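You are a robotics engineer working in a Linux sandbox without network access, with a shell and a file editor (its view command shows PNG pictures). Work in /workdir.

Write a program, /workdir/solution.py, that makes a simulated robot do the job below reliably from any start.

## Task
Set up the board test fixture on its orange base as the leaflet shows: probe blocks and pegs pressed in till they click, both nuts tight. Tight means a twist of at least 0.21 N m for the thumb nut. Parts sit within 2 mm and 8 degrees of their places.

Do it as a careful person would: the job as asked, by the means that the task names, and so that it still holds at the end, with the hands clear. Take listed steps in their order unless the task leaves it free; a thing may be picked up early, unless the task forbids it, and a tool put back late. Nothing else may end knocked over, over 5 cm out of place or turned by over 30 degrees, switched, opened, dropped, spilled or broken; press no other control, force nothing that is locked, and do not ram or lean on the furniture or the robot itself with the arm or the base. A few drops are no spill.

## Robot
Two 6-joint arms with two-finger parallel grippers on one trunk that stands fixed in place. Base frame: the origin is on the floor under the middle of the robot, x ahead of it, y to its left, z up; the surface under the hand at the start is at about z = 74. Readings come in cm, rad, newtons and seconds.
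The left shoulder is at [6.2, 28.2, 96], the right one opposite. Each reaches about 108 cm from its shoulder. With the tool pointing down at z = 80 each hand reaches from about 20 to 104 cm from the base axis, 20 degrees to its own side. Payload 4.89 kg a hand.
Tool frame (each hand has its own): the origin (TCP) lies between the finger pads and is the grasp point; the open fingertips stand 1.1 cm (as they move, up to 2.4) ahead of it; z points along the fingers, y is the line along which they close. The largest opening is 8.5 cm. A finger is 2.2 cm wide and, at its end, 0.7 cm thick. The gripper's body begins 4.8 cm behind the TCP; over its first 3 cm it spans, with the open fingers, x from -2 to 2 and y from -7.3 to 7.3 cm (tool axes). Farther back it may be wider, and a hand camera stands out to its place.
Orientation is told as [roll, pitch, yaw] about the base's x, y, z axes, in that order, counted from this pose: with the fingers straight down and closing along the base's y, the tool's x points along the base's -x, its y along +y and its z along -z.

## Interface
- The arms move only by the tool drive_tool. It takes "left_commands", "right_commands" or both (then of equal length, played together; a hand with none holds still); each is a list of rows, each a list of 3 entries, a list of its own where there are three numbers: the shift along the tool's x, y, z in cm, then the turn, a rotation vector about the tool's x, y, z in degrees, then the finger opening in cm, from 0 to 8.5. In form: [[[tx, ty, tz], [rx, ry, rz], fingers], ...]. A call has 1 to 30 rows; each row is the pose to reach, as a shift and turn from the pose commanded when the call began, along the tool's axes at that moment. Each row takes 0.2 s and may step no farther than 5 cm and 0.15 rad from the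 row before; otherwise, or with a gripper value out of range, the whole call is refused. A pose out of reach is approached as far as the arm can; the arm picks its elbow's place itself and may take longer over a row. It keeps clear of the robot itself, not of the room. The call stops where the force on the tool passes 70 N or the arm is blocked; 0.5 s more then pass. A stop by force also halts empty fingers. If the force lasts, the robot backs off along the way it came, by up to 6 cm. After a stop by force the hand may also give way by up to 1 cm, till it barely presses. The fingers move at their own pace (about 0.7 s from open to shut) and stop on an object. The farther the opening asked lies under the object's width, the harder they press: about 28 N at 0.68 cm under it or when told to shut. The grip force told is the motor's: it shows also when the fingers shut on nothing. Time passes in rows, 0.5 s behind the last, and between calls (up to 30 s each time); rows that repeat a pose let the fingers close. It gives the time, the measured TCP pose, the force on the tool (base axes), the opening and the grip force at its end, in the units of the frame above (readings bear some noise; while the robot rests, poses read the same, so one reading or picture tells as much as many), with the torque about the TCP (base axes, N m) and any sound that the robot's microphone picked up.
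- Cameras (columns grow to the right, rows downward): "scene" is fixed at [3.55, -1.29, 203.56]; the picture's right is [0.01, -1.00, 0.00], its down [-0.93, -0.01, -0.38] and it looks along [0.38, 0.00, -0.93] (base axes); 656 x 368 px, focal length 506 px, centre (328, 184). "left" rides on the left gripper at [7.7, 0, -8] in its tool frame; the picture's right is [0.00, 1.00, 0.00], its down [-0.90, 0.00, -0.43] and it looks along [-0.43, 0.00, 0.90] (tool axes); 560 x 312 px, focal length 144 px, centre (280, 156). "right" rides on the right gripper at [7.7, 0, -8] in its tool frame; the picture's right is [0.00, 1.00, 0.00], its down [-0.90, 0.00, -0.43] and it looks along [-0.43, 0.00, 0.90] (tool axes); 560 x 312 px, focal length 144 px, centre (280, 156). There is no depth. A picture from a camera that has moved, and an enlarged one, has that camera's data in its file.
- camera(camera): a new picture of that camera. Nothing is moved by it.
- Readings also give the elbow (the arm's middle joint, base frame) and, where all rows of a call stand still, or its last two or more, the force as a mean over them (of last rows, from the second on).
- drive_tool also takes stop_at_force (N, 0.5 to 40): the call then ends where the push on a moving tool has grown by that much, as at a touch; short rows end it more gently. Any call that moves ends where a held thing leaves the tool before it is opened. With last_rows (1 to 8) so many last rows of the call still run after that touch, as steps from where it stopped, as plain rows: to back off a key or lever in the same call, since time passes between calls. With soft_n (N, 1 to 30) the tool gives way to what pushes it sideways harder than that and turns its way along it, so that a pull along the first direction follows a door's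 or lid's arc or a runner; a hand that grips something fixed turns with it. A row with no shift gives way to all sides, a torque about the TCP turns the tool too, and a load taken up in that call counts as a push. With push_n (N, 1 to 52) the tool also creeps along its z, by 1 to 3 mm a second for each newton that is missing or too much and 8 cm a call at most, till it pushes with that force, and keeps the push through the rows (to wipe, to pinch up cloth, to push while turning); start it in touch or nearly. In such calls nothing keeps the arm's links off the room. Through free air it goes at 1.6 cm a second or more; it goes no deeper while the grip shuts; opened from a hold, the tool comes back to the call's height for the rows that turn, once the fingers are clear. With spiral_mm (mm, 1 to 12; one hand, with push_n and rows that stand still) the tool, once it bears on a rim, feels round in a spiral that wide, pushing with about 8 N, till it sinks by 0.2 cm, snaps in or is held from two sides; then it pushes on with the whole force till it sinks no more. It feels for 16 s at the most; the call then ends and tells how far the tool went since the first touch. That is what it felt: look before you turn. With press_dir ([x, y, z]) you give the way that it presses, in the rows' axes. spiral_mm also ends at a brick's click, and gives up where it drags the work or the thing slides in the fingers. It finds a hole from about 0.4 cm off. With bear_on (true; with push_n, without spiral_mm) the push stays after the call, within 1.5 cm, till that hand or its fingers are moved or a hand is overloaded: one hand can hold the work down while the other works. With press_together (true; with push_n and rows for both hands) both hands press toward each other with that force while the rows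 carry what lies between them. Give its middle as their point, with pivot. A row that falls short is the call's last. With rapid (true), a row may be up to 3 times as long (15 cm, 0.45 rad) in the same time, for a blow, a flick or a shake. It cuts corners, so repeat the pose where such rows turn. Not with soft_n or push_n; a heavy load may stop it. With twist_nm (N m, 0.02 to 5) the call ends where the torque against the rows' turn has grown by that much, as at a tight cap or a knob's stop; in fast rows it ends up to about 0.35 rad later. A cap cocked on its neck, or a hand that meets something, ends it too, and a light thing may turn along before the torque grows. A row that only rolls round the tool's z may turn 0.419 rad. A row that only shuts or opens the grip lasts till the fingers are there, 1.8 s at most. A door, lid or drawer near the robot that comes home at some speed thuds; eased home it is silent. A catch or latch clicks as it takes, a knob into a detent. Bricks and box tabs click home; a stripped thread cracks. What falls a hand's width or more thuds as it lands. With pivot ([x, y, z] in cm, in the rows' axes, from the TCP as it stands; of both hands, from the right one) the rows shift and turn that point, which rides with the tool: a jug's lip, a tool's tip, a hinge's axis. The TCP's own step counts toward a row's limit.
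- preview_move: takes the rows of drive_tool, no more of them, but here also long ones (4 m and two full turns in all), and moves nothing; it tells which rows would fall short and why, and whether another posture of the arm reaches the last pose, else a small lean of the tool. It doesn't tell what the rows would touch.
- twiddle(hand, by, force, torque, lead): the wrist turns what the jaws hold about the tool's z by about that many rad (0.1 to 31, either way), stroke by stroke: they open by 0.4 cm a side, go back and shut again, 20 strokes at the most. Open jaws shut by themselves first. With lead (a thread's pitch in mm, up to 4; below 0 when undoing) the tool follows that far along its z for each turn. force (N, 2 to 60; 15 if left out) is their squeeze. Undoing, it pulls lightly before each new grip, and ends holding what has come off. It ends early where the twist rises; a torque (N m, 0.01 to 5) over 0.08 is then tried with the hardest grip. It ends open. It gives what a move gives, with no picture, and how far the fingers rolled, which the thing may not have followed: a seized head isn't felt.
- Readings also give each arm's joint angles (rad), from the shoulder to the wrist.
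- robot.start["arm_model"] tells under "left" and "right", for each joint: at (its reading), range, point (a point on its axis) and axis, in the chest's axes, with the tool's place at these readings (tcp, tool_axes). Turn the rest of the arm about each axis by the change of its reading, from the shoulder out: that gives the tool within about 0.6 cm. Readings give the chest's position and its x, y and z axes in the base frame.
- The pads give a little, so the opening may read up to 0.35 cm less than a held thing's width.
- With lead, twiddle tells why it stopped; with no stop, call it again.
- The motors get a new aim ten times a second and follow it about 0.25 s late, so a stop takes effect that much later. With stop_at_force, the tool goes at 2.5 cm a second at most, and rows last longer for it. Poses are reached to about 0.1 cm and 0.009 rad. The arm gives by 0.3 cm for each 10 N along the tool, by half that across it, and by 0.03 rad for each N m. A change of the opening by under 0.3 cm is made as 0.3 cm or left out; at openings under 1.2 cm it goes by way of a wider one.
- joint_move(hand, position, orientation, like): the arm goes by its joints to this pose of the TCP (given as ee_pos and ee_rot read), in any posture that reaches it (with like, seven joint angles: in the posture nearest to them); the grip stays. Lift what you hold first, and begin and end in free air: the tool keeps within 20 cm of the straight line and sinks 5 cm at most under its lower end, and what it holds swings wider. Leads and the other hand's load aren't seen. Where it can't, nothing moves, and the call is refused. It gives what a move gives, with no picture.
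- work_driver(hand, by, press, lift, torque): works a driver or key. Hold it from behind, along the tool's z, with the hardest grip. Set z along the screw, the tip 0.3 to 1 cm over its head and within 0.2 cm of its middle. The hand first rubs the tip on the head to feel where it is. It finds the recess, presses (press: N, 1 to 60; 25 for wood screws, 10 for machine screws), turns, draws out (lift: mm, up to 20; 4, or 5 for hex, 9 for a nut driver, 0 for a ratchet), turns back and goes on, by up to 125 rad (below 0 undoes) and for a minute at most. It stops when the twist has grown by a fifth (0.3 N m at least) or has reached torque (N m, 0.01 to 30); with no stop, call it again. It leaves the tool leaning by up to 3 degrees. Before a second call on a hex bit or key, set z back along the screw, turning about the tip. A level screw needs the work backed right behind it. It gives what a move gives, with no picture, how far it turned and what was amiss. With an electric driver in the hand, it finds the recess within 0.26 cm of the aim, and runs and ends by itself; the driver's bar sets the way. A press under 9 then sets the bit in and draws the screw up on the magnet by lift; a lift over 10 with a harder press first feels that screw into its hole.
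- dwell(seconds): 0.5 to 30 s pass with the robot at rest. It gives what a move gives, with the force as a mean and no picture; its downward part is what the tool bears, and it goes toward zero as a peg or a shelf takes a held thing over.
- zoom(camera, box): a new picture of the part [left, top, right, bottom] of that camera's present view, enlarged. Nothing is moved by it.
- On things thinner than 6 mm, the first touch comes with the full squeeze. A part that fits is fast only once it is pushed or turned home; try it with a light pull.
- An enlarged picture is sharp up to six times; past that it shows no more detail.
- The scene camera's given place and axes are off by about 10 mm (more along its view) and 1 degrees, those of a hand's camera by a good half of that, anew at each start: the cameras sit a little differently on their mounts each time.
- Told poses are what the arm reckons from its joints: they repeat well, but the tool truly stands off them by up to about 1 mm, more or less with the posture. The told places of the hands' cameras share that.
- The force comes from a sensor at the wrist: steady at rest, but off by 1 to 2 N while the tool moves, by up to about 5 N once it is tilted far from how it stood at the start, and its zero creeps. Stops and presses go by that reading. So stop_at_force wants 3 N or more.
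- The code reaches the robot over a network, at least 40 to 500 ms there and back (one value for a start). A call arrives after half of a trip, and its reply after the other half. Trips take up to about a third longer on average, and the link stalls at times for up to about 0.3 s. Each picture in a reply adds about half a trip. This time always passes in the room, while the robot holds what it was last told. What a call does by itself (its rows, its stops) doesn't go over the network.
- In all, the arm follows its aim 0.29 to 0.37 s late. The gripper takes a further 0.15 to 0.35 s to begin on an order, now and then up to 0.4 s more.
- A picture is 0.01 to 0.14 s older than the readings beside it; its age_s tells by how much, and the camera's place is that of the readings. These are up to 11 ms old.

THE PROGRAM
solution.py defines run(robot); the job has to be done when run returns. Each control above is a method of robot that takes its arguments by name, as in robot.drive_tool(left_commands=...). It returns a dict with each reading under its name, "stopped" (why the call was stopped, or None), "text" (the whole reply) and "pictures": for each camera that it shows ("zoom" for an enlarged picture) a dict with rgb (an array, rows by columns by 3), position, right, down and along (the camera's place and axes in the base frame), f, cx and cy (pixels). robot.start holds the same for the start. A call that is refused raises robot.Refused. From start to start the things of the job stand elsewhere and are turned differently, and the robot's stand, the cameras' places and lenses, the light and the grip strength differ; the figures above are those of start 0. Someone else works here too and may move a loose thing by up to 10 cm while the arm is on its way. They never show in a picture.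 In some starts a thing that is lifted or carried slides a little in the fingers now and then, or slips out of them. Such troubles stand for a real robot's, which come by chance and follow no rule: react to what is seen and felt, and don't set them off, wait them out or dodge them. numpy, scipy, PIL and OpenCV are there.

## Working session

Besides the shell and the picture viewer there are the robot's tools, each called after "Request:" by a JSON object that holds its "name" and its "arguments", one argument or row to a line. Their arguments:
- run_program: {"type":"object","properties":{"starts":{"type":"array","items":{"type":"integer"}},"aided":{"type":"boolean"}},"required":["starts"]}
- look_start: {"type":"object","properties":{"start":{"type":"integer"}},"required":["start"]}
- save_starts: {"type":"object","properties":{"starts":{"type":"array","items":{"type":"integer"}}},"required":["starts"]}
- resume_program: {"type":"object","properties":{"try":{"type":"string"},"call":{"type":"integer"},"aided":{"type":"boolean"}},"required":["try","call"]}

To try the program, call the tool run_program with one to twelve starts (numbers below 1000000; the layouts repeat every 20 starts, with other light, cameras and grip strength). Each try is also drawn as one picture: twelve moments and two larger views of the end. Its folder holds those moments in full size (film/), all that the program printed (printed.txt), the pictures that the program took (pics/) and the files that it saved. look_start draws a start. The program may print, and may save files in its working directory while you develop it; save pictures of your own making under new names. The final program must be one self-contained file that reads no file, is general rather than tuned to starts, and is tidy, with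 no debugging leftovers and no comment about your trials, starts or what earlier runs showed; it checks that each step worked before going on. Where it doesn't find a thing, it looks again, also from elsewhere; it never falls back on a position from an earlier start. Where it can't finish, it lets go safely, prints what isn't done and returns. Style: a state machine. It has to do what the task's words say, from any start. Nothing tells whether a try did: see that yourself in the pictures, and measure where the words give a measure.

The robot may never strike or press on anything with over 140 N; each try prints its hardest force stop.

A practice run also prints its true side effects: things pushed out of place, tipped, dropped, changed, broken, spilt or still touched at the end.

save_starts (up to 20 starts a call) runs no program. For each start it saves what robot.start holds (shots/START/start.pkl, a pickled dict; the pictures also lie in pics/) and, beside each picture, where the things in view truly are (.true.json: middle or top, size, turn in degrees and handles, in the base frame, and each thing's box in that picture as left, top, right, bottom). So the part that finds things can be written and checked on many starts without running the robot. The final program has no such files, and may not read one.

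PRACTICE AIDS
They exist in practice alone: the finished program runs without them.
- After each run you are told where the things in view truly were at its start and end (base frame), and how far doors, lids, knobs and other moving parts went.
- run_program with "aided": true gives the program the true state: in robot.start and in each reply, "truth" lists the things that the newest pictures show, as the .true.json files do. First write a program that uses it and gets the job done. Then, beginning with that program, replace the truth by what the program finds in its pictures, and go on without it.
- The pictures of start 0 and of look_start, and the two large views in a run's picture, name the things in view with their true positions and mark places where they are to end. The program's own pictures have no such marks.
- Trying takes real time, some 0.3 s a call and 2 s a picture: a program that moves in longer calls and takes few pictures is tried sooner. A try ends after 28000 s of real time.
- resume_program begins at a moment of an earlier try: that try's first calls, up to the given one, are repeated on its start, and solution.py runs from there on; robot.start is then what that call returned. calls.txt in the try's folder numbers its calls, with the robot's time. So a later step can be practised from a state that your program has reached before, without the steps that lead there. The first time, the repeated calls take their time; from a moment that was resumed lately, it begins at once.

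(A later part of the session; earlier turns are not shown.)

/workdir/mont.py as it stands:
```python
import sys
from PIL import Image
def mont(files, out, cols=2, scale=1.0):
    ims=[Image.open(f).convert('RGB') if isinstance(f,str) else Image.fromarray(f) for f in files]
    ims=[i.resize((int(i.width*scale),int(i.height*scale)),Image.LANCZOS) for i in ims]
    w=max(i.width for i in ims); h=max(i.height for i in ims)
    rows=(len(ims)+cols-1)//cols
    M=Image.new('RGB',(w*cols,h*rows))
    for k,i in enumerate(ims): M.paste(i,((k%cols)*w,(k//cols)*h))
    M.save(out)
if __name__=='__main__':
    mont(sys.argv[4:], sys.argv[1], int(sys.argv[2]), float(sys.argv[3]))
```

```bash
cd /workdir && cat src/00_head.py src/10_parts.py
```

```text
"""Sets up the board test fixture in the order of its leaflet.

Lengths are in cm, angles in rad, and poses are 4 x 4 matrices in the robot's base frame.
A part's own z points up when the part stands as it does in the finished fixture.
"""
import itertools
import math

import cv2
import numpy as np
from scipy import fft
from scipy.optimize import least_squares
from scipy.spatial.transform import Rotation

# ---------------------------------------------------------------- geometry

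UP = np.array([0.0, 0.0, 1.0])
FINGERS_DOWN = np.diag([-1.0, 1.0, -1.0])
PI = math.pi
rad = math.radians
norm = np.linalg.norm


def unit(v):
    v = np.asarray(v, float)
    return v / np.maximum(norm(v, axis=-1, keepdims=True), 1e-12)


def wrap(angle):
    return (angle + PI) % (2 * PI) - PI


def turn(vector):
    return cv2.Rodrigues(np.asarray(vector, float))[0]


def turn_vector(R):
    return Rotation.from_matrix(R).as_rotvec()


def turn_z(angle):
    c, s = math.cos(angle), math.sin(angle)
    return np.array([[c, -s, 0.0], [s, c, 0.0], [0.0, 0.0, 1.0]])


def turn_onto(a, b):
    """The shortest turn that takes direction a to direction b."""
    a, b = unit(a), unit(b)
    axis = np.cross(a, b)
    return turn(unit(axis) * math.atan2(norm(axis), a @ b))


def angle_between(a, b):
    return math.acos(float(np.clip(unit(a) @ unit(b), -1, 1)))


def pose(p=(0, 0, 0), R=None):
    T = np.eye(4)
    T[:3, 3] = p
    if R is not None:
        T[:3, :3] = R
    return T


def flat(x, y, z, yaw=0.0):
    return pose((x, y, z), turn_z(yaw))


def inverse(T):
    R = T[:3, :3].T
    return pose(-R @ T[:3, 3], R)


def carry(T, points):
    return np.asarray(points, float) @ T[:3, :3].T + T[:3, 3]


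def shifted(T, shift):
    return pose(T[:3, 3] + shift, T[:3, :3])


def yaw_of(T):
    return math.atan2(T[1, 0], T[0, 0])


def tilt_of(T):
    return angle_between(T[:3, 2], UP)


def heading(angle):
    return np.array([math.cos(angle), math.sin(angle), 0.0])


def gap(A, B):
    return float(norm(A[:3, 3] - B[:3, 3]))


def hand_turn(yaw, lean=(0.0, 0.0)):
    """Tool axes for fingers down, turned by yaw and then leant about a level rotation vector."""
    return turn((lean[0], lean[1], 0.0)) @ turn_z(yaw) @ FINGERS_DOWN


def yaw_and_lean(R):
    lean = turn_onto(-UP, R[:, 2])
    return yaw_of(lean.T @ R @ FINGERS_DOWN), turn_vector(lean)[:2]


class Solid:
    """A box, or a cylinder along its z, given by its middle and half sizes."""

    def __init__(self, T, half, is_round=False):
        self.T, self.half, self.is_round = T, np.array(half, float), is_round
        self.reach = float(norm(self.half))

    def moved(self, T):
        return Solid(T @ self.T, self.half, self.is_round)

    def corners(self):
        return carry(self.T, np.array(list(itertools.product((-1, 1), repeat=3))) * self.half)

    def distance(self, points):
        q = (points - self.T[:3, 3]) @ self.T[:3, :3]
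        if self.is_round:
            d = np.stack([np.hypot(q[..., 0], q[..., 1]) - self.half[0], np.abs(q[..., 2]) - self.half[2]], -1)
        else:
            d = np.abs(q) - self.half
        return norm(np.maximum(d, 0), axis=-1) + np.minimum(d.max(-1), 0)

    def hides(self, points, eye, shrink=0.03):
        """Which points lie behind this solid as seen from the eye."""
        R, half = self.T[:3, :3], self.half - shrink
        o = (eye - self.T[:3, 3]) @ R
        d = (points - eye) @ R
        d = np.where(np.abs(d) < 1e-9, 1e-9, d)
        a, b = (-half - o) / d, (half - o) / d
        enter, leave = np.minimum(a, b).max(1), np.maximum(a, b).min(1)
        if self.is_round:
            aa, bb = (d[:, :2] ** 2).sum(1), d[:, :2] @ o[:2]
            root = bb ** 2 - aa * (o[:2] @ o[:2] - half[0] ** 2)
            span = np.sqrt(np.maximum(root, 0))
            enter, leave = np.maximum(enter, (-bb - span) / aa), np.minimum(leave, (-bb + span) / aa)
        return (enter < leave) & (enter < 1) & (leave > 0)


def box(x, y, half_x, half_y, z0, z1):
    return Solid(pose((x, y, (z0 + z1) / 2)), (half_x, half_y, (z1 - z0) / 2))


def rod(x, y, radius, z0, z1):
    return Solid(pose((x, y, (z0 + z1) / 2)), (radius, radius, (z1 - z0) / 2), True)


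def moved(solids, T):
    return [s.moved(T) for s in solids]


def clearance(balls, solids, limit=5.0):
    """The least distance from balls (rows of x, y, z, radius) to solids, at most the limit."""
    centres, radii = balls[:, :3], balls[:, 3]
    low, high = (centres - radii[:, None]).min(0), (centres + radii[:, None]).max(0)
    least = limit
    for solid in solids:
        middle = solid.T[:3, 3]
        if norm(middle - np.clip(middle, low, high)) - solid.reach < least:
            least = min(least, float((solid.distance(centres) - radii).min()))
    return least


def carry_balls(T, balls):
    return np.c_[carry(T, balls[:, :3]), balls[:, 3]]


# ---------------------------------------------------------------- the parts' shapes

def ring(x, y, radius, z, count=20):
    a = np.arange(count) * 2 * PI / count
    return np.c_[x + radius * np.cos(a), y + radius * np.sin(a), 0 * a + z, -np.sin(a), np.cos(a), 0 * a]


def line(a, b, step=0.3):
    a, b = np.array(a, float), np.array(b, float)
    count = max(3, round(norm(b - a) / step))
    s = (np.arange(count)[:, None] + 1) / (count + 1)
    return np.c_[a + s * (b - a), np.tile(unit(b - a), (count, 1))]


def frame(x, y, half_x, half_y, z, step=0.3):
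    corners = [(x + i * half_x, y + j * half_y, z) for i, j in ((1, 1), (-1, 1), (-1, -1), (1, -1))]
    return np.vstack([line(corners[k - 1], corners[k], step) for k in range(4)])


class Shape:
    """Solids for clearance and hiding; edges (point and tangent) and round flanks for fitting."""

    def __init__(self, solids, edges, flanks=()):
        self.solids, self.edges, self.flanks = solids, np.vstack(edges), flanks
        self.corners = np.vstack([solid.corners() for solid in solids])
        self.middle = (self.corners.min(0) + self.corners.max(0)) / 2

    def outline(self, eye):
        """The edges that show to an eye given in the shape's own frame."""
        edges = [self.edges]
        away, bearing = math.hypot(eye[0], eye[1]), math.atan2(eye[1], eye[0])
        for radius, z0, z1 in self.flanks:
            if away > 2 * radius:
                for side in (-1, 1):
                    x, y, _ = radius * heading(bearing + side * math.acos(radius / away))
                    edges.append(line((x, y, z0), (x, y, z1), 0.2)[:, :] * [1, 1, 1, side, side, side])
        edges = np.vstack(edges)
        for solid in self.solids:
            edges = edges[~solid.hides(edges[:, :3], eye)]
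        return edges


def corners(x, y):
    return [(i * x, j * y) for i in (-1, 1) for j in (-1, 1)]


TABLE_Z = 74.0
BASE_HEIGHT, TRAY_HEIGHT, PLATE_HEIGHT, BRIDGE_REST = 3.2, 3.9, 0.8, 2.8
SLOTS = {"red": (-3.3, 0.8), "yellow": (-1.1, -0.8), "blue": (1.1, 0.8), "green": (3.3, -0.8)}
POST_HOLES = corners(6.0, 2.1)
STUDS = [(-9.2, 0.0), (9.2, 0.0)]
PEG_HOLES = corners(4.0, 1.6)
PADS = [((i - 3.5) * 1.36, j * 1.68) for i in range(8) for j in (-1, 0, 1) if j or abs(i - 3.5) > 1]
TRAY_ROWS = [(i - 1.5) * 4.6 for i in range(4)]
TRAY_PITCH = 4.5
STUD_TOP, POST_HEIGHT, SLEEVE_LENGTH, BRIDGE_THICK, BOARD_THICK, NUT_THICK = 8.0, 2.4, 5.2, 1.0, 0.2, 1.4

# Origins: the middle of the top face for the base, tray, plate, board, bridge, sleeve, nut and peg;
# the middle of the shoulder that they stand on for the block and post.
BASE = Shape([box(0, 0, 11, 6, -BASE_HEIGHT, 0), box(-8.6, -4.8, 1.5, 0.9, 0, 1.8)]
             + [rod(x, y, 0.4, 0, STUD_TOP) for x, y in STUDS],
             [frame(0, 0, 11, 6, 0, 0.8)] + [frame(x, y, 0.9, 1.5, 0, 0.45) for x, y in SLOTS.values()]
             + [ring(x, y, 0.39, 0, 10) for x, y in POST_HOLES])
TRAY = Shape([box(0, 0, 9.25, 6.75, -TRAY_HEIGHT, 0)],
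             [frame(0, 0, 9.25, 6.75, 0, 0.6)] + [ring(x, TRAY_PITCH, 0.36, 0, 10) for x in TRAY_ROWS])
PLATE = Shape([box(0, 0, 5.5, 6, -PLATE_HEIGHT, 0)] + [rod(2.6, y, 0.3, 0, 1.8) for y in (-3, 3)],
              [frame(0, 0, 5.5, 6, 0, 0.6)])
BLOCK = Shape([box(0, 0, 0.65, 1.2, 0, 1.8), box(0, 0, 0.3, 0.7, -0.9, 0), box(0, 0, 0.1, 0.9, 1.8, 2.4)],
              [frame(0, 0, 0.64, 1.19, 1.8, 0.15)]
              + [line((x, y, 0), (x, y, 1.8), 0.25) for x, y in corners(0.64, 1.19)])
POST = Shape([rod(0, 0, 0.65, 0, POST_HEIGHT), rod(0, 0, 0.3, -1.1, 0), rod(0, 0, 0.2, POST_HEIGHT, 3.3)],
             [ring(0, 0, 0.63, POST_HEIGHT, 32)], [(0.65, 0, POST_HEIGHT)])
BOARD = Shape([box(0, 0, 6.8, 2.8, -BOARD_THICK, 0), box(0, 0, 1.3, 0.9, 0, 1.3), box(5.9, 0, 0.6, 0.9, 0, 0.7)],
              [frame(0, 0, 6.8, 2.8, 0, 0.6)] + [ring(x, y, 0.28, 0, 8) for x, y in PADS]
              + [ring(x, y, 0.26, 0, 8) for x, y in POST_HOLES])
SLEEVE = Shape([rod(0, 0, 0.9, -SLEEVE_LENGTH, 0)],
               [ring(0, 0, 0.9, z, 28) for z in (0, -SLEEVE_LENGTH)]
               + [ring(0, 0, 0.44, z, 16) for z in (0, -SLEEVE_LENGTH)], [(0.9, -SLEEVE_LENGTH, 0)])
BRIDGE = Shape([box(0, 0, 10.6, 2.6, -BRIDGE_THICK, 0)],
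               [frame(0, 0, 10.6, 2.58, 0, 0.6)] + [ring(x, y, 0.47, 0, 16) for x, y in STUDS]
               + [ring(x, y, 0.34, 0, 12) for x, y in PEG_HOLES])
NUT = Shape([rod(0, 0, 1.4, -NUT_THICK, 0)], [ring(0, 0, 1.39, 0, 40), ring(0, 0, 0.45, 0, 20)],
            [(1.39, -NUT_THICK, 0)])
PEG = Shape([rod(0, 0, 0.7, -1.4, 0), rod(0, 0, 0.28, -5.0, -1.4)],
            [ring(0, 0, 0.68, 0, 20), ring(0, 0, 0.68, -1.4, 20), ring(0, 0, 0.26, -5.0, 12),
             ring(0, 0, 0.27, -4.65, 12)], [(0.7, -1.4, 0), (0.28, -4.6, -1.4)])

LEAFLET_LEAN = rad(30)
LEAFLET = Shape([box(16, 0, 15.4, 21, -0.8, 0)],
                [line((x, -half, 0), (x, half, 0), 1.0) for x, half in ((0.7, 21), (1.4, 20), (10.2, 20))]
                + [line((0.7, y, 0), (12, y, 0), 0.6) for y in (-21, 21)] + [frame(5.15, -9.9, 3.45, 6.25, 0, 0.8)])


def fingertip(width):
    """How far the fingertips stand ahead of the TCP at this opening."""
    return math.sqrt(32.66 - (width / 2 - 0.55) ** 2) - 3.29


def hand_solids(width):
    """The fingers and palm in the tool frame, for telling what they hide."""
    tip, y = fingertip(width), width / 2
    solids = [box(0, 0, 2.2, 7.4, -12, -4.7)]
    for side in (-1, 1):
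        solids += [box(0, side * (y + 0.35), 1.2, 0.42, tip - 3.8, tip + 0.08),
                   box(0, side * (y + 1.0), 1.2, 0.45, tip - 3.8, tip - 0.55),
                   box(0, side * (y + 2.0), 2.0, 2.1, -5.0, tip - 3.5)]
    return solids


def hand_balls(width):
    """The whole hand with its camera as balls in the tool frame, for clearance."""
    tip, y = fingertip(width), width / 2
    half = [(x, y + dy, tip, 0.0) for x in (-1.1, -0.55, 0, 0.55, 1.1) for dy in (0, 0.65)]
    half += [(x, y + 0.33, tip - dz, 0.35) for x in (-0.8, 0, 0.8) for dz in (0.35, 0.9, 1.5, 2.1, 2.8, 3.5)]
    half += [(x, y + 0.95, tip - dz, 0.42) for x in (-0.7, 0, 0.7) for dz in (1.1, 1.7, 2.3, 2.9, 3.5)]
    for s in np.linspace(0, 1, 5):
        half += [(x, (y + 2.1) * (1 - s) + 5.9 * s, (tip - 5.0) * (1 - s) + (tip - 9.6) * s, 1.05)
                 for x in (-0.6, 0.6)]
        half += [(x, (y + 0.75) * (1 - s) + 1.4 * s, (tip - 4.5) * (1 - s) - 7.5 * s, 0.85) for x in (-1.2, 0, 1.2)]
    half += [(0, 1.2, -6.9, 2.2), (0, 3.0, -9.0, 2.0), (-4.0, 0.7, -9.2, 1.8), (-4.0, 0.7, -11.0, 1.8)]
    half += [(x, 0.7, z, 1.15) for x, z in ((8.3, -9.1), (7.4, -9.7), (8.9, -10.5), (7.9, -11.0))]
    half = np.array(half)
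    body = [(0, 0, z, 4.0) for z in (-11.5, -14.5, -17.5, -21.0)] + [(5.5, 0, -11.0, 1.2)]
    return np.vstack([half, half * [1, -1, 1, 1], body])
```

```bash
cd /workdir && cat src/20_vision.py src/30_find.py
```

```text
# ---------------------------------------------------------------- pictures and fitting

def sample(image, uv):
    """Bilinear values of an image at pixel places of any array shape."""
    flat_uv = np.clip(uv.reshape(-1, 2) - 0.5, -9999, 9999).astype(np.float32)
    count = len(flat_uv)
    grid = np.zeros((count // 1024 + 1, 1024, 2), np.float32)
    grid.reshape(-1, 2)[:count] = flat_uv
    values = cv2.remap(image, grid, None, cv2.INTER_LINEAR, borderMode=cv2.BORDER_CONSTANT)
    return values.reshape((-1,) + image.shape[2:])[:count].reshape(uv.shape[:-1] + image.shape[2:])


class Lens:
    """What is learnt about one camera: how it truly sits on its mount, and its colour cast."""

    def __init__(self):
        self.offset = np.eye(4)
        self.gains = np.ones(3, np.float32)


class View:
    """One picture with its camera's place; screens are the fingers that stand in it."""

    def __init__(self, picture, lens, screens=()):
        self.rgb, self.lens, self.screens = np.asarray(picture["rgb"]), lens, list(screens)
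        u, _, vt = np.linalg.svd(np.array([picture["right"], picture["down"], picture["along"]], float).T)
        self.told = pose(picture["position"], u @ vt)
        self.f, self.centre = float(picture["f"]), np.array([picture["cx"], picture["cy"]], float)
        self.size = np.array(self.rgb.shape[1::-1])
        self.tensors, self.smooth = {}, None

    @property
    def T(self):
        return self.told @ self.lens.offset

    @property
    def eye(self):
        return self.T[:3, 3]

    def image(self):
        """The picture without its colour cast, scaled so that the bench is about 1."""
        if self.smooth is None:
            self.smooth = cv2.GaussianBlur(self.rgb.astype(np.float32), (0, 0), 0.7) / 120
        return self.smooth * self.lens.gains

    def project(self, points, T=None):
        T = self.T if T is None else T
        q = (points - T[:3, 3]) @ T[:3, :3]
        return q[..., :2] / np.maximum(q[..., 2:], 1e-3) * self.f + self.centre

    def ray(self, uv):
        uv = (np.asarray(uv, float) - self.centre) / self.f
        return np.concatenate([uv, np.ones(uv.shape[:-1] + (1,))], -1) @ self.T[:3, :3].T

    def on_level(self, uv, z):
        d = self.ray(uv)
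        return self.eye + d * ((z - self.eye[2]) / d[..., 2:])

    def scale(self, point):
        """Pixels for one cm at a point."""
        T = self.T
        return self.f / max((point - T[:3, 3]) @ T[:3, 2], 1.0)

    def shows(self, points, solids=(), margin=2):
        points = np.atleast_2d(points)
        uv, eye = self.project(points), self.eye
        seen = ((uv > margin) & (uv < self.size - margin)).all(-1)
        for solid in itertools.chain(self.screens, solids):
            if seen.any():
                seen &= ~solid.hides(points, eye)
        return seen

    def colours(self, points):
        return sample(self.image(), self.project(points))

    def outline(self, shape, T, solids=()):
        """World points and tangents of the shape's edges that show in this picture."""
        edges = shape.outline(carry(inverse(T), self.eye))
        points, tangents = carry(T, edges[:, :3]), edges[:, 3:] @ T[:3, :3].T
        seen = self.shows(points, solids, 4) if len(points) else np.zeros(0, bool)
        return points[seen], tangents[seen]

    def normals(self, points, tangents):
        uv = self.project(points)
        t = unit(self.project(points + 0.01 * tangents) - uv)
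        return uv, np.stack([t[..., 1], -t[..., 0]], -1)

    def edge_strength(self, uv, n, blur):
        """From 0 to 1: how well an edge with these normals shows at these pixels."""
        blur = max(1, round(blur * 2)) / 2
        if blur not in self.tensors:
            image = cv2.GaussianBlur(np.sqrt(self.image() + 0.02), (0, 0), blur)
            gain = math.hypot(blur, 1.2) * 2.5 / 8
            gx, gy = (cv2.Sobel(image, cv2.CV_32F, k, 1 - k) * gain for k in (1, 0))
            self.tensors[blur] = np.stack([(gx * gx).mean(2), (gx * gy).mean(2), (gy * gy).mean(2)], -1)
        t = sample(self.tensors[blur], uv)
        across = t[..., 0] * n[..., 0] ** 2 + 2 * t[..., 1] * n[..., 0] * n[..., 1] + t[..., 2] * n[..., 1] ** 2
        step = np.sqrt(np.maximum(across - 2 * (t[..., 0] + t[..., 2] - across), 0))
        return step / (step + 0.08)

    def find_edges(self, points, tangents, reach):
        """For each model point the picture's edge within reach (pixels): place, normal, weight."""
        uv, n = self.normals(points, tangents)
        s = np.arange(-reach - 1.5, reach + 1.6, 0.5)
        along = np.stack([-n[:, 1], n[:, 0]], -1)
        grid = uv[:, None] + s[None, :, None] * n[:, None]
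        image = self.image()
        profile = sum(sample(image, grid + k * along[:, None]) for k in (-1.5, 0, 1.5)) / 3
        step, s = norm(profile[:, 4:] - profile[:, :-4], axis=2), s[2:-2]
        peak = (step[:, 1:-1] >= step[:, :-2]) & (step[:, 1:-1] > step[:, 2:])
        worth = np.where(peak, np.sqrt(step[:, 1:-1]) * (1 - 0.5 * (s[1:-1] / (reach + 1)) ** 2), 0)
        k, rows = worth.argmax(1) + 1, np.arange(len(uv))
        a, b, c = step[rows, k - 1], step[rows, k], step[rows, k + 1]
        offset = s[k] + 0.25 * np.clip((a - c) / np.minimum(a - 2 * b + c, -1e-6), -1, 1)
        inside = ((grid[:, [0, -1]] > 1) & (grid[:, [0, -1]] < self.size - 1)).all((1, 2))
        weight = np.clip((b - 0.04) / 0.15, 0, 1) * (worth.max(1) > 0) * inside
        return uv + offset[:, None] * n, n, weight


def snap(view, shape, T, radius, solids=(), normal=UP):
    """The pose, slid by up to radius in the plane with this normal, where the edges show best."""
    points, tangents = view.outline(shape, T, solids)
    if len(points) < 8:
        return T
    keep = slice(None, None, len(points) // 120 + 1)
    uv, n = view.normals(points[keep], tangents[keep])
    middle = points.mean(0)
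    reach = radius * view.scale(middle)
    step = max(1.0, reach / 16)
    s = np.arange(-round(reach / step), round(reach / step) + 1) * step
    shifts = np.stack(np.meshgrid(s, s), -1).reshape(-1, 2)
    score = view.edge_strength(uv + shifts[:, None], n, 0.6 * step + 0.4).mean(1)
    ray = view.ray(view.project(middle) + shifts[np.argmax(score - 0.02 * norm(shifts, axis=1) / reach)])
    return shifted(T, view.eye + ray * ((middle - view.eye) @ normal) / (ray @ normal) - middle)


ANY_WAY = (3, 3, 3, 0.5, 0.5, 0.5)
ON_LEVEL = (3, 3, 0, 0, 0, 0.5)


def fit(views, shape, T, freedom, solids=(), reaches=(0.25, 0.12, 0.06, 0.04), axes=np.eye(3)):
    """Fits a pose to the pictures' edges; gives it with the share of the edges that agree.

    Freedom tells how far the pose may be off along and about the axes; 0 fixes that way.
    """
    freedom, total, share = np.array(freedom, float), np.zeros(6), 0.0
    free = freedom > 0
    for reach in reaches:
        found = []
        for view in views:
            points, tangents = view.outline(shape, T, solids)
            if len(points) >= 6:
                pixels = max(2.0, reach * view.scale(points.mean(0)))
                found.append((view, carry(inverse(T), points), pixels) + view.find_edges(points, tangents, pixels))
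        if not found:
            return T, 0.0
        for _ in range(4):
            rows, misses, weights, agree = [], [], [], []
            for view, own, pixels, uv, n, weight in found:
                C, points = view.T, carry(T, own)
                q = (points - C[:3, 3]) @ C[:3, :3]
                miss = ((q[:, :2] / q[:, 2:] * view.f + view.centre - uv) * n).sum(1)
                g = (np.c_[n, -(n * q[:, :2]).sum(1) / q[:, 2]] * view.f / q[:, 2:]) @ C[:3, :3].T
                rows.append(np.c_[g @ axes, np.cross(points - T[:3, 3], g) @ axes])
                misses.append(miss)
                weights.append(weight / (1 + (miss / (0.3 * pixels)) ** 2) ** 2 * min(1.0, 30 / len(miss)))
                agree.append((weight > 0.1) & (np.abs(miss) < max(1.0, 0.03 * view.f / q[:, 2].mean())))
            J, miss, w = np.vstack(rows)[:, free], np.concatenate(misses), np.concatenate(weights)
            prior = 1 / freedom[free] ** 2
            step = np.zeros(6)
            step[free] = -np.linalg.solve(J.T @ (J * w[:, None]) + np.diag(prior), J.T @ (w * miss) + prior * total[free])
            total += step
            T = pose(T[:3, 3] + axes @ step[:3], turn(axes @ step[3:]) @ T[:3, :3])
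            share = float(np.concatenate(agree).mean())
    return T, share


def calibrate(views, base):
    """Finds how a hand camera sits on its mount from its views of the base; gives the base's pose or None."""
    lens = views[0].lens

    def unpack(x):
        return pose(x[:3], turn(x[3:6])), flat(x[6], x[7], TABLE_Z + BASE_HEIGHT, x[8])

    def misses(x):
        offset, T = unpack(x)
        edges = [((view.project(carry(T, own), view.told @ offset) - uv) * n).sum(1) * weight
                 for view, own, uv, n, weight in found]
        return np.concatenate(edges + [x[:3], x[3:6] / 0.01])

    x = np.r_[np.zeros(6), base[:2, 3], yaw_of(base)]
    for radius, reaches in ((2.0, (0.6, 0.45, 0.3, 0.2)), (1.0, (0.3, 0.2)), (0.4, (0.2,))):
        found = []
        for view in views:
            T = snap(view, BASE, base, radius)
            T, _ = fit([view], BASE, T, (3, 3, 2, 0.02, 0.02, 0.1), reaches=reaches)
            T, share = fit([view], BASE, T, (1, 1, 1, 0.1, 0.1, 0.1))
            points, tangents = view.outline(BASE, T)
            if share > 0.6 and len(points) > 120 and gap(T, base) < 2 * radius:
                found.append((view, carry(inverse(T), points)) + view.find_edges(points, tangents, 2.0))
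        if len(found) < 2:
            return None
        best = least_squares(misses, x, loss="soft_l1", f_scale=0.5)
        x = best.x
        lens.offset, base = unpack(x)
    yaws = [yaw_and_lean(view.tool[:3, :3])[0] for view, *_ in found]
    return base if len(found) >= 4 and np.ptp(yaws) > 1.1 and np.median(np.abs(best.fun)) < 1.0 else None


# ---------------------------------------------------------------- finding the parts

HUES = {"red": (358, 12), "orange": (21, 11), "yellow": (47, 13), "green": (135, 32), "blue": (220, 25)}


def likeness(rgb, colour):
    """From 0 to 1: how much the values look like a named colour."""
    hsv = cv2.cvtColor(np.maximum(rgb, 1e-4).astype(np.float32).reshape(1, -1, 3), cv2.COLOR_RGB2HSV).reshape(rgb.shape)
    middle, spread = HUES[colour]
    off = np.abs((hsv[..., 0] - middle + 180) % 360 - 180) / spread
    return np.clip(1.5 - off, 0, 1) * np.clip((hsv[..., 1] - 0.2) / 0.2, 0, 1) * np.clip(hsv[..., 2] / 0.15 - 1, 0, 1)


def blobs(mask, least=1):
    """Middles and areas of a mask's patches."""
    _, _, stats, middles = cv2.connectedComponentsWithStats(mask.astype(np.uint8))
    keep = stats[1:, 4] >= least
    return middles[1:][keep] + 0.5, stats[1:, 4][keep]


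def colour_spots(view, colour, z, low, high):
    """Places at height z of the patches of a colour whose area lies between low and high (cm2)."""
    middles, areas = blobs(likeness(view.image(), colour) > 0.5, 3)
    spots = []
    for uv, area in zip(middles, areas):
        if view.ray(uv)[2] < -0.3:
            p, px, py = view.on_level(uv + np.array([[0, 0], [1, 0], [0, 1]]), z)
            if low < area * norm(np.cross(px - p, py - p)) < high:
                spots.append(p)
    return spots


def find_base(view, table):
    """The base's pose from its coloured slot marks, or None."""
    z = table + BASE_HEIGHT
    spots = {colour: colour_spots(view, colour, z, 1.5, 9) for colour in ("green", "blue", "yellow")}
    marks = {colour: [(x + i, y + j, 0) for i, j in corners(0.62, 1.15)] for colour, (x, y) in SLOTS.items()}
    marks["orange"] = [(x, y, 0) for x in (-6, -3, 0, 3, 6, 9.5) for y in (-4.5, 4.5)]
    best, best_score = None, 0.6
    for one, other in itertools.combinations(spots, 2):
        own = np.subtract(SLOTS[other], SLOTS[one])
        for a, b in itertools.product(spots[one], spots[other]):
            if abs(norm(b - a) / norm(own) - 1) < 0.2:
                yaw = math.atan2(b[1] - a[1], b[0] - a[0]) - math.atan2(own[1], own[0])
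                T = pose((a + b) / 2 - turn_z(yaw) @ np.r_[np.add(SLOTS[one], SLOTS[other]) / 2, 0], turn_z(yaw))
                score = np.mean([likeness(view.colours(carry(T, p)), colour).mean() for colour, p in marks.items()])
                if score > best_score:
                    best, best_score = T, score
    if best is None:
        return None
    return fit([view], BASE, best, (3, 3, 1, 0, 0, 0.5), reaches=(0.6, 0.4, 0.25, 0.15))[0]



class Chart:
    """A grid over a part of the bench, on which pictures are laid as seen from above."""

    def __init__(self, low, high, pitch=0.15):
        self.low, self.pitch = np.array(low[:2], float), pitch
        x, y = (np.arange(low[k], high[k], pitch) for k in (0, 1))
        self.xy = np.stack(np.meshgrid(x, y, indexing="ij"), -1)
        self.size = self.xy.shape[:2]

    def cells(self, points):
        return np.round((np.asarray(points)[..., :2] - self.low) / self.pitch).astype(int)

    def covers(self, points):
        """The cells under the points' hull."""
        mask = np.zeros(self.size, np.uint8)
        cv2.fillConvexPoly(mask, cv2.convexHull(self.cells(points)[:, ::-1].astype(np.int32)), 1)
        return mask > 0

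    def ground(self, supports):
        """The height of what a thing would rest on, for each cell."""
        z = np.full(self.size, TABLE_Z)
        for solid in supports:
            points = solid.corners()
            z = np.where(self.covers(points), np.maximum(z, points[:, 2].max()), z)
        return z

    def layers(self, views, z, solids):
        """For each view that shows some of the surface z: its window, colours and weights."""
        points = np.dstack([self.xy, np.broadcast_to(z, self.size)])
        coarse = points[::5, ::5]
        for view in views:
            seen = view.shows(coarse.reshape(-1, 3), solids, 6).reshape(coarse.shape[:2])
            if seen.sum() > 20:
                weight = seen * (unit(view.eye - coarse)[..., 2] ** 2 * view.f / norm(view.eye - coarse, axis=-1)) ** 2
                weight = cv2.erode(weight.astype(np.float32), np.ones((2, 2)))
                i, j = np.nonzero(seen)
                window = np.s_[5 * i.min():5 * i.max() + 1, 5 * j.min():5 * j.max() + 1]
                yield window, view.colours(points[window]), weight.repeat(5, 0).repeat(5, 1)[window]

    def edge_field(self, views, z, solids):
        """The edges on the surface z as complex numbers: strength, and twice the normal's angle."""
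        field, total = np.zeros(self.size, np.complex64), np.zeros(self.size, np.float32)
        for window, colours, weight in self.layers(views, z, solids):
            image = cv2.GaussianBlur(np.sqrt(colours + 0.02), (0, 0), 0.6)
            slope = cv2.Sobel(image, cv2.CV_32F, 0, 1) + 1j * cv2.Sobel(image, cv2.CV_32F, 1, 0)
            edge = (slope ** 2).mean(2)
            step = np.sqrt(np.abs(edge)) / 3
            field[window] += weight * edge / (9 * (step + 1e-6) * (step + 0.05))
            total[window] += weight
        return field / np.maximum(total, 1e-6)


def sweep(chart, views, shape, rest, yaws, ground, solids, count):
    """The poses that best match the pictures' edges, of a shape that rests as given at any place and yaw."""
    middle = carry(rest, shape.middle)
    edges = shape.outline(carry(inverse(rest), middle + (0, 0.01, 500)))
    points, tangents = carry(rest, edges[:, :3]), edges[:, 3:] @ rest[:3, :3].T
    level = np.median(points[:, 2])
    keep = (np.abs(points[:, 2] - level) < 0.7) & (np.abs(tangents[:, 2]) < 0.9)
    points, angles = points[keep] - middle, np.arctan2(tangents[keep, 1], tangents[keep, 0])
    size = [fft.next_fast_len(n) for n in chart.size]
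    spectrum = fft.fft2(chart.edge_field(views, ground + level, solids), size)
    best, best_yaw = np.zeros(size, np.float32), np.zeros(size, np.float32)
    for yaw in yaws:
        pattern = np.zeros(size, np.complex64)
        cells = np.round((points @ turn_z(yaw).T)[:, :2] / chart.pitch).astype(int) % size
        np.add.at(pattern, tuple(cells.T), -np.exp(2j * (angles + yaw)) / len(angles))
        score = fft.ifft2(spectrum * fft.fft2(pattern).conj()).real
        best_yaw[score > best] = yaw
        best = np.maximum(best, score)
    best = best[:chart.size[0], :chart.size[1]]
    peaks = np.argwhere((best == cv2.dilate(best, np.ones((7, 7)))) & (best > 0.15))
    peaks = peaks[np.argsort(-best[tuple(peaks.T)])][:count]
    return [(float(best[i, j]), flat(*chart.xy[i, j], ground[i, j], best_yaw[i, j]) @ shifted(rest, -middle * (1, 1, 0)))
            for i, j in peaks]
```

```bash
cd /workdir && cat src/40_arm.py dbg.py e2.py
```

```text
# ---------------------------------------------------------------- the arms

class Trouble(Exception):
    """A step did not go as meant."""


def read_pose(reply, side):
    return pose(reply[side + "_ee_pos"], Rotation.from_euler("xyz", reply[side + "_ee_rot"]).as_matrix() @ FINGERS_DOWN)


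class Arm:
    """One arm with its hand and camera."""

    def __init__(self, robot, side):
        start = robot.start
        self.robot, self.side, self.lens = robot, side, Lens()
        self.inward = 1 if side == "right" else -1
        model = start["arm_model"][side]
        points = np.array(model["point"], float)
        self.root = points[0] + start["chest position"]
        self.ranges = np.array(model["range"], float)[[0, 1, 3, 4, 5, 6]]
        axis, tool_z = np.array(model["axis"][1]), np.array(model["tool_axes"][2])
        in_plane = points - np.outer(points @ axis, axis)
        self.upper, self.fore = norm(in_plane[3] - in_plane[1]), norm(in_plane[4] - in_plane[3])
        self.aside = abs((points[5] - points[0]) @ axis)
        self.ahead = abs((points[6] - points[5]) @ model["axis"][5])
        self.length = (np.array(model["tcp"]) - points[5]) @ tool_z
        self.note(start)
        self.aim, self.opening = self.T, min(self.width, 8.5)
        first = View(start["pictures"][side], self.lens)
        self.mount, self.wide = inverse(self.T) @ first.told, first

    def note(self, reply):
        side = self.side
        self.reply, self.T = reply, read_pose(reply, side)
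        self.width, self.squeeze = reply[side + "_width"], reply[side + "_grasp_force"]
        self.force = np.array(reply.get(side + "_mean force", reply[side + "_wrist_force"]), float)

    # kinematics

    def posture(self, T):
        """The pan angle, the least room to a joint limit, and the wrist as balls; None out of reach."""
        z, s = T[:3, 2], self.inward
        wrist = T[:3, 3] - self.length * z
        d = wrist - self.root
        away = math.hypot(d[0], d[1])
        if away < self.aside + 8:
            return None
        pan = math.atan2(d[1], d[0]) - s * math.asin(self.aside / away)
        e, n = heading(pan), heading(pan + PI / 2)
        ze, zn = z @ e, z @ n
        if abs(zn) > 0.93:
            return None
        link = unit(-z[2] * e + ze * UP)
        knee = wrist - self.ahead * link
        a, h = (knee - self.root) @ e, knee[2] - self.root[2]
        cosine = (a * a + h * h - self.upper ** 2 - self.fore ** 2) / (2 * self.upper * self.fore)
        if abs(cosine) > 0.97:
            return None
        elbow = math.acos(cosine)
        lift = math.atan2(a, h) - math.atan2(self.fore * math.sin(elbow), self.upper + self.fore * cosine)
        bend = lift + elbow + math.atan2(link[2], link @ e)
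        roll = math.atan2(link @ T[:3, 1], -link @ T[:3, 0])
        angles = np.array([pan, lift, elbow, bend, math.acos(zn), roll])
        room = min((angles - self.ranges[:, 0]).min(), (self.ranges[:, 1] - angles).min())
        outer = knee - s * self.aside * n
        joint = self.root + self.upper * (math.sin(lift) * e + math.cos(lift) * UP)
        balls = [np.r_[c, 5.2] for c in (wrist, wrist - 2 * z, (wrist + knee) / 2, knee, knee - 2 * link,
                                         (knee + outer) / 2, outer, outer - 2 * s * n)]
        balls += [np.r_[outer + k * (joint - outer), 4.5] for k in (0.2, 0.4, 0.6)]
        return pan, room, np.array(balls), roll

    def unwound(self, T):
        """The pose's yaw, counted on as the last joint counts it, and its lean."""
        yaw, lean = yaw_and_lean(T[:3, :3])
        posture = self.posture(T)
        near = 0.0 if posture is None else posture[0] - posture[3]
        return near + wrap(yaw - near), lean

    def between(self, A, B, speed=1.0):
        """Poses from A to B, one for each row, that never wind the last joint past its end."""
        (yaw0, lean0), (yaw1, lean1) = self.unwound(A), self.unwound(B)
        leaning = norm(lean1 - lean0)
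        roll_only = gap(A, B) < 0.01 and leaning < 0.002
        count = max(1, math.ceil(max(gap(A, B) / 4.6, (abs(yaw1 - yaw0) + leaning) / (0.4 if roll_only else 0.14))
                                 / speed))
        return [pose(A[:3, 3] + s * (B[:3, 3] - A[:3, 3]), hand_turn(yaw0 + s * (yaw1 - yaw0), lean0 + s * (lean1 - lean0)))
                for s in np.arange(1, count + 1) / count]

    def path(self, goals, speed=1.0):
        poses = [self.aim]
        for goal in goals:
            poses += self.between(poses[-1], goal, speed)
        return poses[1:]

    # motion

    def rows(self, poses, openings):
        steps = [inverse(self.aim) @ T for T in poses]
        return [[step[:3, 3].tolist(), np.degrees(turn_vector(step[:3, :3])).tolist(), float(np.clip(opening, 0, 8.5))]
                for step, opening in zip(steps, openings)]

    def drive(self, poses, opening=None, **options):
        """Runs through the poses; gives why the arm was stopped, or None."""
        opening = self.opening if opening is None else opening
        for k in range(0, len(poses), 30):
            some = poses[k:k + 30]
            reply = self.robot.drive_tool(**{self.side + "_commands": self.rows(some, [opening] * len(some))}, **options)
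            self.note(reply)
            self.opening, self.aim = opening, some[-1]
            if reply["stopped"] or options.keys() & {"push_n", "soft_n"}:
                self.aim = self.T
            if reply["stopped"]:
                return reply["stopped"]
        return None

    def go(self, *goals, opening=None, speed=1.0):
        """Moves through free air."""
        stopped = self.drive(self.path(goals, speed), opening)
        if stopped:
            raise Trouble(f"the {self.side} arm was stopped: {stopped}")
        self.reckon()
        if gap(self.T, goals[-1]) > 1.5:
            raise Trouble(f"the {self.side} arm fell short of its aim")

    def reckon(self):
        """Draws the reckoned command toward the measured pose, which only scatters about the true command."""
        off = inverse(self.aim) @ self.T
        shift, spin = off[:3, 3], turn_vector(off[:3, :3])
        self.aim = self.aim @ pose(shift * (1 if norm(shift) > 0.15 else 0.35), turn(spin * (1 if norm(spin) > 0.01 else 0.35)))

    def settle(self, T, speed=1.0):
        """Moves to a pose and takes out what it missed it by."""
        for _ in range(3):
            self.go(T, speed=speed)
            if norm((self.T - T)[:2, 3]) < 0.06 and gap(self.T, T) < 0.1:
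                break

    def grip(self, opening):
        return self.drive([self.aim], opening)

    # seeing

    def camera_at(self, T):
        return T @ self.mount @ self.lens.offset

    def viewpoint(self, point, R, distance, above=0.2):
        """The tool pose with these axes from which the camera sees the point just above its middle."""
        C = R @ self.mount[:3, :3]
        return pose(point - distance * (C @ unit((0, -above, 1))) - R @ self.mount[:3, 3], R)

    def look(self, points=None):
        """A picture, enlarged as far as these points allow."""
        size = self.wide.size
        zoom = 1.0
        if points is not None:
            uv = self.wide.project(np.atleast_2d(points), self.camera_at(self.T))
            low, high = np.clip(uv.min(0), 0, size), np.clip(uv.max(0), 0, size)
            zoom = min(6.0, (size / np.maximum(high - low, 1)).min())
        if zoom < 1.1:
            picture = self.robot.camera(camera=self.side)["pictures"][self.side]
        else:
            span = np.ceil(size / zoom)
            corner = np.clip(np.round((low + high - span) / 2), 0, size - span)
            window = [int(v) for v in np.r_[corner, corner + span]]
            picture = self.robot.zoom(camera=self.side, box=window)["pictures"]["zoom"]
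        view = View(picture, self.lens)
        view.tool = view.told @ inverse(self.mount)
        view.screens = moved(hand_solids(self.width), view.tool)
        return view


def around(point, radius):
    """Six points that span a ball."""
    return np.asarray(point, float) + radius * np.vstack([np.eye(3), -np.eye(3)])


def go_together(goals):
    """Moves both arms through free air at once; goals maps each arm to its pose."""
    paths = {arm: arm.path([goal]) for arm, goal in goals.items()}
    count = max(len(path) for path in paths.values())
    for k in range(0, count, 30):
        some = {arm: (path + [path[-1]] * (count - len(path)))[k:k + 30] for arm, path in paths.items()}
        robot = next(iter(goals)).robot
        reply = robot.drive_tool(**{arm.side + "_commands": arm.rows(poses, [arm.opening] * len(poses))
                                    for arm, poses in some.items()})
        for arm, poses in some.items():
            arm.note(reply)
            arm.aim = arm.T if reply["stopped"] or gap(arm.T, poses[-1]) > 1.0 else poses[-1]
        if reply["stopped"]:
            raise Trouble(f"the arms were stopped: {reply['stopped']}")


import pickle, builtins, os
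OUT=open("log.txt","w")
np.set_printoptions(precision=3,suppress=True,linewidth=170)
def say(*a): builtins.print(*a,file=OUT,flush=True)
LOG=[]
def keep(name,v,arm):
    LOG.append(dict(name=name,side=arm.side,rgb=v.rgb,told=v.told,f=v.f,centre=v.centre,tool=v.tool,width=arm.width))
    return v
def dump(): pickle.dump(LOG,open('log.pkl','wb'))
def st(arm,tag):
    r=arm.reply
    say(f"{tag}: t={r['clock']:.1f} p={arm.T[:3,3]} F={arm.force.round(1)} M={np.round(r[arm.side+'_ft_torque'],2)} w={arm.width:.2f} g={arm.squeeze:.1f} stop={r['stopped']}")
def txt(arm):
    say('   TEXT', ' | '.join(l for l in arm.reply['text'].split('\n') if not l.startswith(('left_','right_','chest','clock'))))
def P(T): return f"{T[:3,3]} yaw {np.degrees(yaw_of(T)):.2f} tilt {np.degrees(tilt_of(T)):.2f}"
def boot(robot,s=0):
    L,R=Arm(robot,'left') if 'arm_model' in robot.start else None,None
def arms(robot,s=0):
    s0=pickle.load(open(f'/workdir/shots/{s}/start.pkl','rb'))
    class Fake: pass
    out=[]
    _,off,base=pickle.load(open(f'/workdir/data/s{s}.pkl','rb'))
    for side in ('left','right'):
        f=Fake(); f.start=s0; a=Arm(f,side); a.robot=robot; a.lens.offset=off[side]; out.append(a)
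    r=robot.dwell(seconds=0.5)
    for a in out: a.note(r); a.aim=a.T; a.opening=min(a.width,8.5) if a.squeeze<3 else 0
    return out[0],out[1],base
def run(robot):
    try: go(robot)
    finally: dump()
def heard(a):
    return [l for l in a.reply['text'].split('\n') if not l.startswith(('left','right','chest','clock'))]
def st(arm,tag):
    r=arm.reply
    say(f"{tag}: t={r['clock']:.1f} p={arm.T[:3,3].round(2)} F={arm.force.round(1)} M={np.round(r[arm.side+'_ft_torque'],2)} w={arm.width:.2f} g={arm.squeeze:.1f}", '|'.join(l.replace('the commanded pose is now the measured one','').replace("the commanded pose now lies on the row's line, as far along as the tool got",'').replace('the force on the tool changed by as much as was asked','force') for l in heard(arm)))
def basepts(base): return carry(base,[(x,y,0) for x,y in corners(11.5,6.5)])
def down_to(a,T,h0,h1,force=4,step=0.15):
    n=max(1,math.ceil((h0-h1)/step))
    return a.drive([shifted(T,(0,0,h)) for h in np.linspace(h0,h1,n+1)[1:]],stop_at_force=force)
def press_dir(a): return (a.aim[:3,:3].T@-UP).tolist()
import pickle
import builtins
OUT=open("log.txt","w")
def print(*a): builtins.print(*a,file=OUT,flush=True)
LOG=[]
def keep(name,v,arm):
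    LOG.append(dict(name=name,side=arm.side,rgb=v.rgb,told=v.told,f=v.f,centre=v.centre,tool=v.tool,width=arm.width))
    return v
def run(robot):
    L,R=Arm(robot,'left'),Arm(robot,'right')
    down=hand_turn(0)
    go_together({L:pose((54,22,103),down),R:pose((54,-22,103),down)})
    base=None
    for arm in (L,R):
        v=keep('first',arm.look(),arm)
        for p in colour_spots(v,'orange',TABLE_Z+BASE_HEIGHT,120,450):
            z=keep('firstzoom',arm.look(around(p,11)),arm)
            T=find_base(z,TABLE_Z)
            print(arm.side,p.round(1),None if T is None else T[:3,3].round(2))
            if T is not None: base=T
    bx,by=base[:2,3]
    for arm,other in ((L,R),(R,L)):
        park=pose((50,by+other.inward*-38,103),down)
        views=[]
        for k,(yaw,lean) in enumerate([(0,(0,0.3)),(1.3,(0.2,0)),(0.6,(0,-0.25)),(-0.6,(0.3,0)),(-1.3,(-0.25,0)),(0,(0,0))]):
            T=arm.viewpoint(base[:3,3],hand_turn(yaw*arm.inward,(lean[0]*arm.inward,lean[1])),25)
            print(T[:3,3].round(1),arm.posture(T) is not None)
            while arm.posture(T) is None: T=shifted(T,(-1,0,0))
            if k==0: go_together({arm:T,other:park})
            else: arm.go(T)
            views.append(keep('cal',arm.look(carry(base,[(x,y,0) for x,y in corners(11.5,6.5)])),arm))
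        b=calibrate(views,base)
        print('CAL',arm.side,arm.mount[:3,3].round(2),arm.lens.offset[:3,3].round(3),turn_vector(arm.lens.offset[:3,:3]).round(4),None if b is None else (b[:3,3].round(3),np.degrees(yaw_of(b)).round(2)))
        if b is not None: base=b
    for dx,dy in ((-22,-10),(-9,-10),(4,-10),(4,10),(-9,10),(-22,10)):
        goals={}
        for arm in (L,R):
            T=pose((bx+dx+7.7,by+dy-21*arm.inward,99),down)
            while arm.posture(T) is None: T=shifted(T,(-1,0,0))
            goals[arm]=T
        go_together(goals)
        for arm in (L,R):
            keep('survey',arm.look(carry(arm.camera_at(arm.T),[(-0.95,-0.8,1),(0.95,0.25,1)])),arm)
            if dx>-10: keep('wide',arm.look(),arm)
    pickle.dump((LOG,{a.side:a.lens.offset for a in (L,R)},base),open('log.pkl','wb'))
```

```bash
cd /workdir && cat data.py t15.py t16.py; cat x8.py; ls runs | tail -30
```

```text
import pickle,json,numpy as np,cv2
from lib import *
from mont import mont
np.set_printoptions(precision=2,suppress=True,linewidth=170)
def mk(d,lens):
    T=d['told']; v=View(dict(rgb=d['rgb'],position=T[:3,3],right=T[:3,0],down=T[:3,1],along=T[:3,2],f=d['f'],cx=d['centre'][0],cy=d['centre'][1]),lens[d['side']])
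    v.tool=d['tool']; v.screens=moved(hand_solids(d['width']),d['tool']); v.name=d['name']; v.side=d['side']; return v
def load(s):
    LOG,off,base=pickle.load(open(f'data/s{s}.pkl','rb'))
    lens={k:Lens() for k in off}
    for k in off: lens[k].offset=off[k]
    return [mk(d,lens) for d in LOG],base
def truth(s): return json.load(open(f'shots/{s}/pics/000_scene.true.json'))['things']
def draw(v,items=(),sc=1,txt=None):
    im=cv2.resize(np.ascontiguousarray(v.rgb),None,fx=sc,fy=sc,interpolation=cv2.INTER_CUBIC)
    for sh,T in items:
        P,_=v.outline(sh,T)
        for u in v.project(P): cv2.circle(im,(int(u[0]*sc),int(u[1]*sc)),0 if sc<2 else 1,(255,0,255),-1)
    cv2.putText(im,txt or getattr(v,'name',''),(3,12),0,0.45,(255,255,0),1)
    return im
from data import *
import sys,time
def balance(V,b):
    bx,by=b[:2,3]
    G=np.array([(bx+x,by+y,74) for x in np.arange(-20,12,1.) for y in np.arange(-34,36,1.)])
    for h in('left','right'):
        W=[v for v in V if v.side==h and v.name=='survey']
        c=np.vstack([v.colours(G[v.shows(G)]) for v in W]); ch=c/c.mean(1,keepdims=True)
        ok=norm(ch-np.median(ch,0),axis=1)<0.05
        W[0].lens.gains=(W[0].lens.gains*np.array([0.97,1.01,1.02])/np.median(c[ok],0)).astype(np.float32)
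def lie(p,deg): return pose((0,0,p),turn((0,-rad(deg),0)))
if __name__=='__main__':
  for s in map(int,sys.argv[1:]):
    V,b=load(s); balance(V,b); W=[v for v in V if v.name=='survey']; bx,by=b[:2,3]
    ch=Chart((bx-32,by-48),(bx+26,by+50)); sol=moved(BASE.solids,b); tr=truth(s)
    g=ch.ground([])
    def rep(name,shape,rest,yaws,g,n,tn=None):
        t0=time.time(); r=sweep(ch,W,shape,rest,yaws,g,sol,n)
        C=[np.array(t['centre']) for t in tr if tn and tn in t['name']]
        print(' ',name,'%.1fs'%(time.time()-t0),' '.join(('*' if any(norm((carry(T,shape.middle)-c)[:2])<0.6 for c in C) else '')+'%.2f'%sc for sc,T in r)); return r
    print(s)
    tray=rep('tray',TRAY,pose((0,0,3.9)),np.arange(0,2*PI,rad(3)),g,3)[0][1]
    rep('bridge',BRIDGE,pose((0,0,2.8)),np.arange(0,PI,rad(2)),g,3,'bridge')
    plate=rep('plate',PLATE,pose((0,0,0.8)),np.arange(0,PI,rad(3)),g,3)[0][1]
    g=ch.ground([BASE.solids[0].moved(b),TRAY.solids[0].moved(tray),PLATE.solids[0].moved(plate)])
    rep('peg',PEG,lie(0.866,83),np.arange(0,2*PI,rad(7.5)),g,9,'peg')
    rep('sleeve',SLEEVE,pose((0,0,5.2)),[0],g,5,'sleeve')
    rep('sleeveL',SLEEVE,lie(0.9,90),np.arange(0,PI,rad(7.5)),g,5,'sleeve')
    rep('nut',NUT,pose((0,0,1.4)),[0],g,5)
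    rep('post',POST,pose(),[0],g,9,'post')
    rep('block',BLOCK,pose(),np.arange(0,PI,rad(10)),g,9,'block')
from t15 import *
ims=[]
for s in map(int,sys.argv[1:]):
    V,b=load(s); balance(V,b); W=[v for v in V if v.name=='survey']; bx,by=b[:2,3]
    ch=Chart((bx-30,by-48),(bx+30,by+56),0.25)
    acc=np.zeros(ch.size+(3,)); tot=np.zeros(ch.size)
    for w,c,wt in ch.layers(W,74.0,[]):
        acc[w]+=c*wt[...,None]**3; tot[w]+=wt**3
    m=acc/np.maximum(tot,1e-9)[...,None]
    im=np.clip(m*120,0,255).astype(np.uint8)[::-1,::-1].copy(); cv2.putText(im,str(s),(3,14),0,0.5,(255,255,0),1)
    ims.append(im)
mont(ims,'v/a.png',4,1)
def lying_peg(x,y,hd):
    axis=-heading(hd)*math.cos(rad(7))+UP*math.sin(rad(7))
    ydir=np.cross(UP,heading(hd))
    R=np.c_[np.cross(ydir,axis),ydir,axis]
    return pose(np.array([x,y,74.56])+2.5*axis,R)
def go(robot):
    L,R,base=arms(robot)
    BR=flat(63.73,-1.96,83.4,rad(-90.52))
    a=L
    go_together({R:pose((50,-40,103),hand_turn(0)),L:pose((55,10,100),hand_turn(0))})
    a.go(a.viewpoint(BR[:3,3],hand_turn(0),18))
    v=keep('br',a.look(basepts(BR)),a)
    BR,sh=fit([v],BRIDGE,BR,ON_LEVEL); say('bridge',P(BR),sh)
    for (x,y,hd),alpha,upper,hole,az in (((47.1,16.4,114),45,True,(-4,-1.6),150),((76.7,12.9,-34),35,False,(4,-1.6),150)):
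        p=lying_peg(x,y,rad(hd))
        a.go(pose((x,y,96),hand_turn(0)),pose((x,y,86),hand_turn(0)),opening=3.0)
        v=keep('hover',a.look(around(p@[0,0,-2.5,1],3.5)[:,:3] if 0 else around(carry(p,(0,0,-2.5)),3.5)),a)
        p,sh=fit([v],PEG,snap(v,PEG,p,0.5),ON_LEVEL); say('peg',p[:3,3],np.degrees(math.atan2(-p[1,2],-p[0,2])),sh)
        d=unit(-p[:3,2]*[1,1,0]); al=rad(alpha)
        z=d*math.sin(al)-UP*math.cos(al); xu=d*math.cos(al)+UP*math.sin(al)
        head=carry(p,(0,0,-0.7))
        corner=np.r_[head[:2],74.15]
        tcp=corner+1.1*xu-2.4*z
        xx=xu if upper else -xu
        T=pose(tcp,np.c_[xx,np.cross(z,xx),z])
        say('posture',a.posture(T) is not None, a.unwound(T))
        a.go(shifted(a.aim,(0,0,10)),shifted(T,(0,0,18)),shifted(T,(0,0,3)),opening=2.6)
        a.settle(shifted(T,(0,0,1))); a.go(T); st(a,'at')
        keep('at',a.look(around(carry(p,(0,0,-2.5)),3.5)),a)
        a.grip(0); st(a,'grip')
        held=inverse(a.T)@p; held[1,3]=0
        keep('grip',a.look(around(carry(p,(0,0,-2.5)),3.5)),a)
        a.go(shifted(T,(0,0,2)),speed=0.2)
        a.go(shifted(T,(0,0,18)))
        v=keep('lifted',a.look(around(carry(a.T@held,(0,0,-2.5)),3.5)),a)
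        p2,sh=fit([v],PEG,a.T@held,(0.5,0,0.5,0,0.2,0),axes=a.T[:3,:3]); say('held',held[:3,3],held[:3,2],'->',(inverse(a.T)@p2)[:3,3],(inverse(a.T)@p2)[:3,2],sh)
        top=carry(BR,(*hole,1.4))
        for yaw in np.arange(0,360,5):
            T=flat(*top,rad(yaw))@inverse(held)
            if abs(wrap(math.atan2(-T[1,2],-T[0,2])-rad(az)))<0.05: break
        say('posture',a.posture(T) is not None, a.unwound(T))
        a.go(shifted(T,(0,0,9)),shifted(T,(0,0,4.5)))
        a.settle(shifted(T,(0,0,3.95))); st(a,'pre')
        keep('pre',a.look(around(top,3.5)),a)
        R.go(R.viewpoint(top,hand_turn(PI/2+0.9,(0.5*math.cos(0.9),0.5*math.sin(0.9))),30) if 0 else pose((62,-30,97),hand_turn(-PI/2,(0.75,0))))
        keep('side',R.look(around(top+[0,0,0.5],3.5)),R)
        for h in (3.6,3.4,3.2,3.0,2.6,2.2,1.8,1.4):
            a.drive([shifted(T,(0,0,h))]*3); st(a,f'  h{h}')
            if h==3.6: f0=a.force[2]
            if a.force[2]-f0>4: break
        keep('side',R.look(around(top+[0,0,0.5],3.5)),R)
        if h>2.5:
            a.drive([a.aim]*2,push_n=5,spiral_mm=4,press_dir=press_dir(a)); st(a,' spiral')
            keep('side',R.look(around(top+[0,0,0.5],3.5)),R)
        a.grip(2.6); st(a,'open')
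        keep('side',R.look(around(top+[0,0,0.5],3.5)),R)
        a.go(a.aim@pose((0,0,-4)),shifted(a.aim@pose((0,0,-4)),(0,0,5)))
        T=pose(top+[0,0,2.4],hand_turn(0))
        a.go(shifted(T,(0,0,6)),opening=0)
        a.settle(shifted(T,(0,0,2.0)))
        for h in (1.5,1.2,0.9,0.7,0.5,0.3,0.1,-0.1,-0.3,-0.5,-0.7,-0.9):
            a.drive([shifted(T,(0,0,h))]*3); st(a,f'  press{h}')
            if a.force[2]>25 or 'snap' in a.reply['text']: break
        a.go(shifted(T,(0,0,8)))
        keep('side',R.look(around(top+[0,0,0.5],3.5)),R)
005_start2
005_start3
006_start10
006_start11
006_start12
006_start13
006_start14
006_start15
006_start4
006_start5
006_start6
006_start7
006_start8
006_start9
007_start13
007_start16
007_start17
007_start18
007_start19
007_start8
008_start0
009_start0
010_start0
011_start0
012_start0
013_start0
014_start0
015_start0
016_start0
017_start0
```

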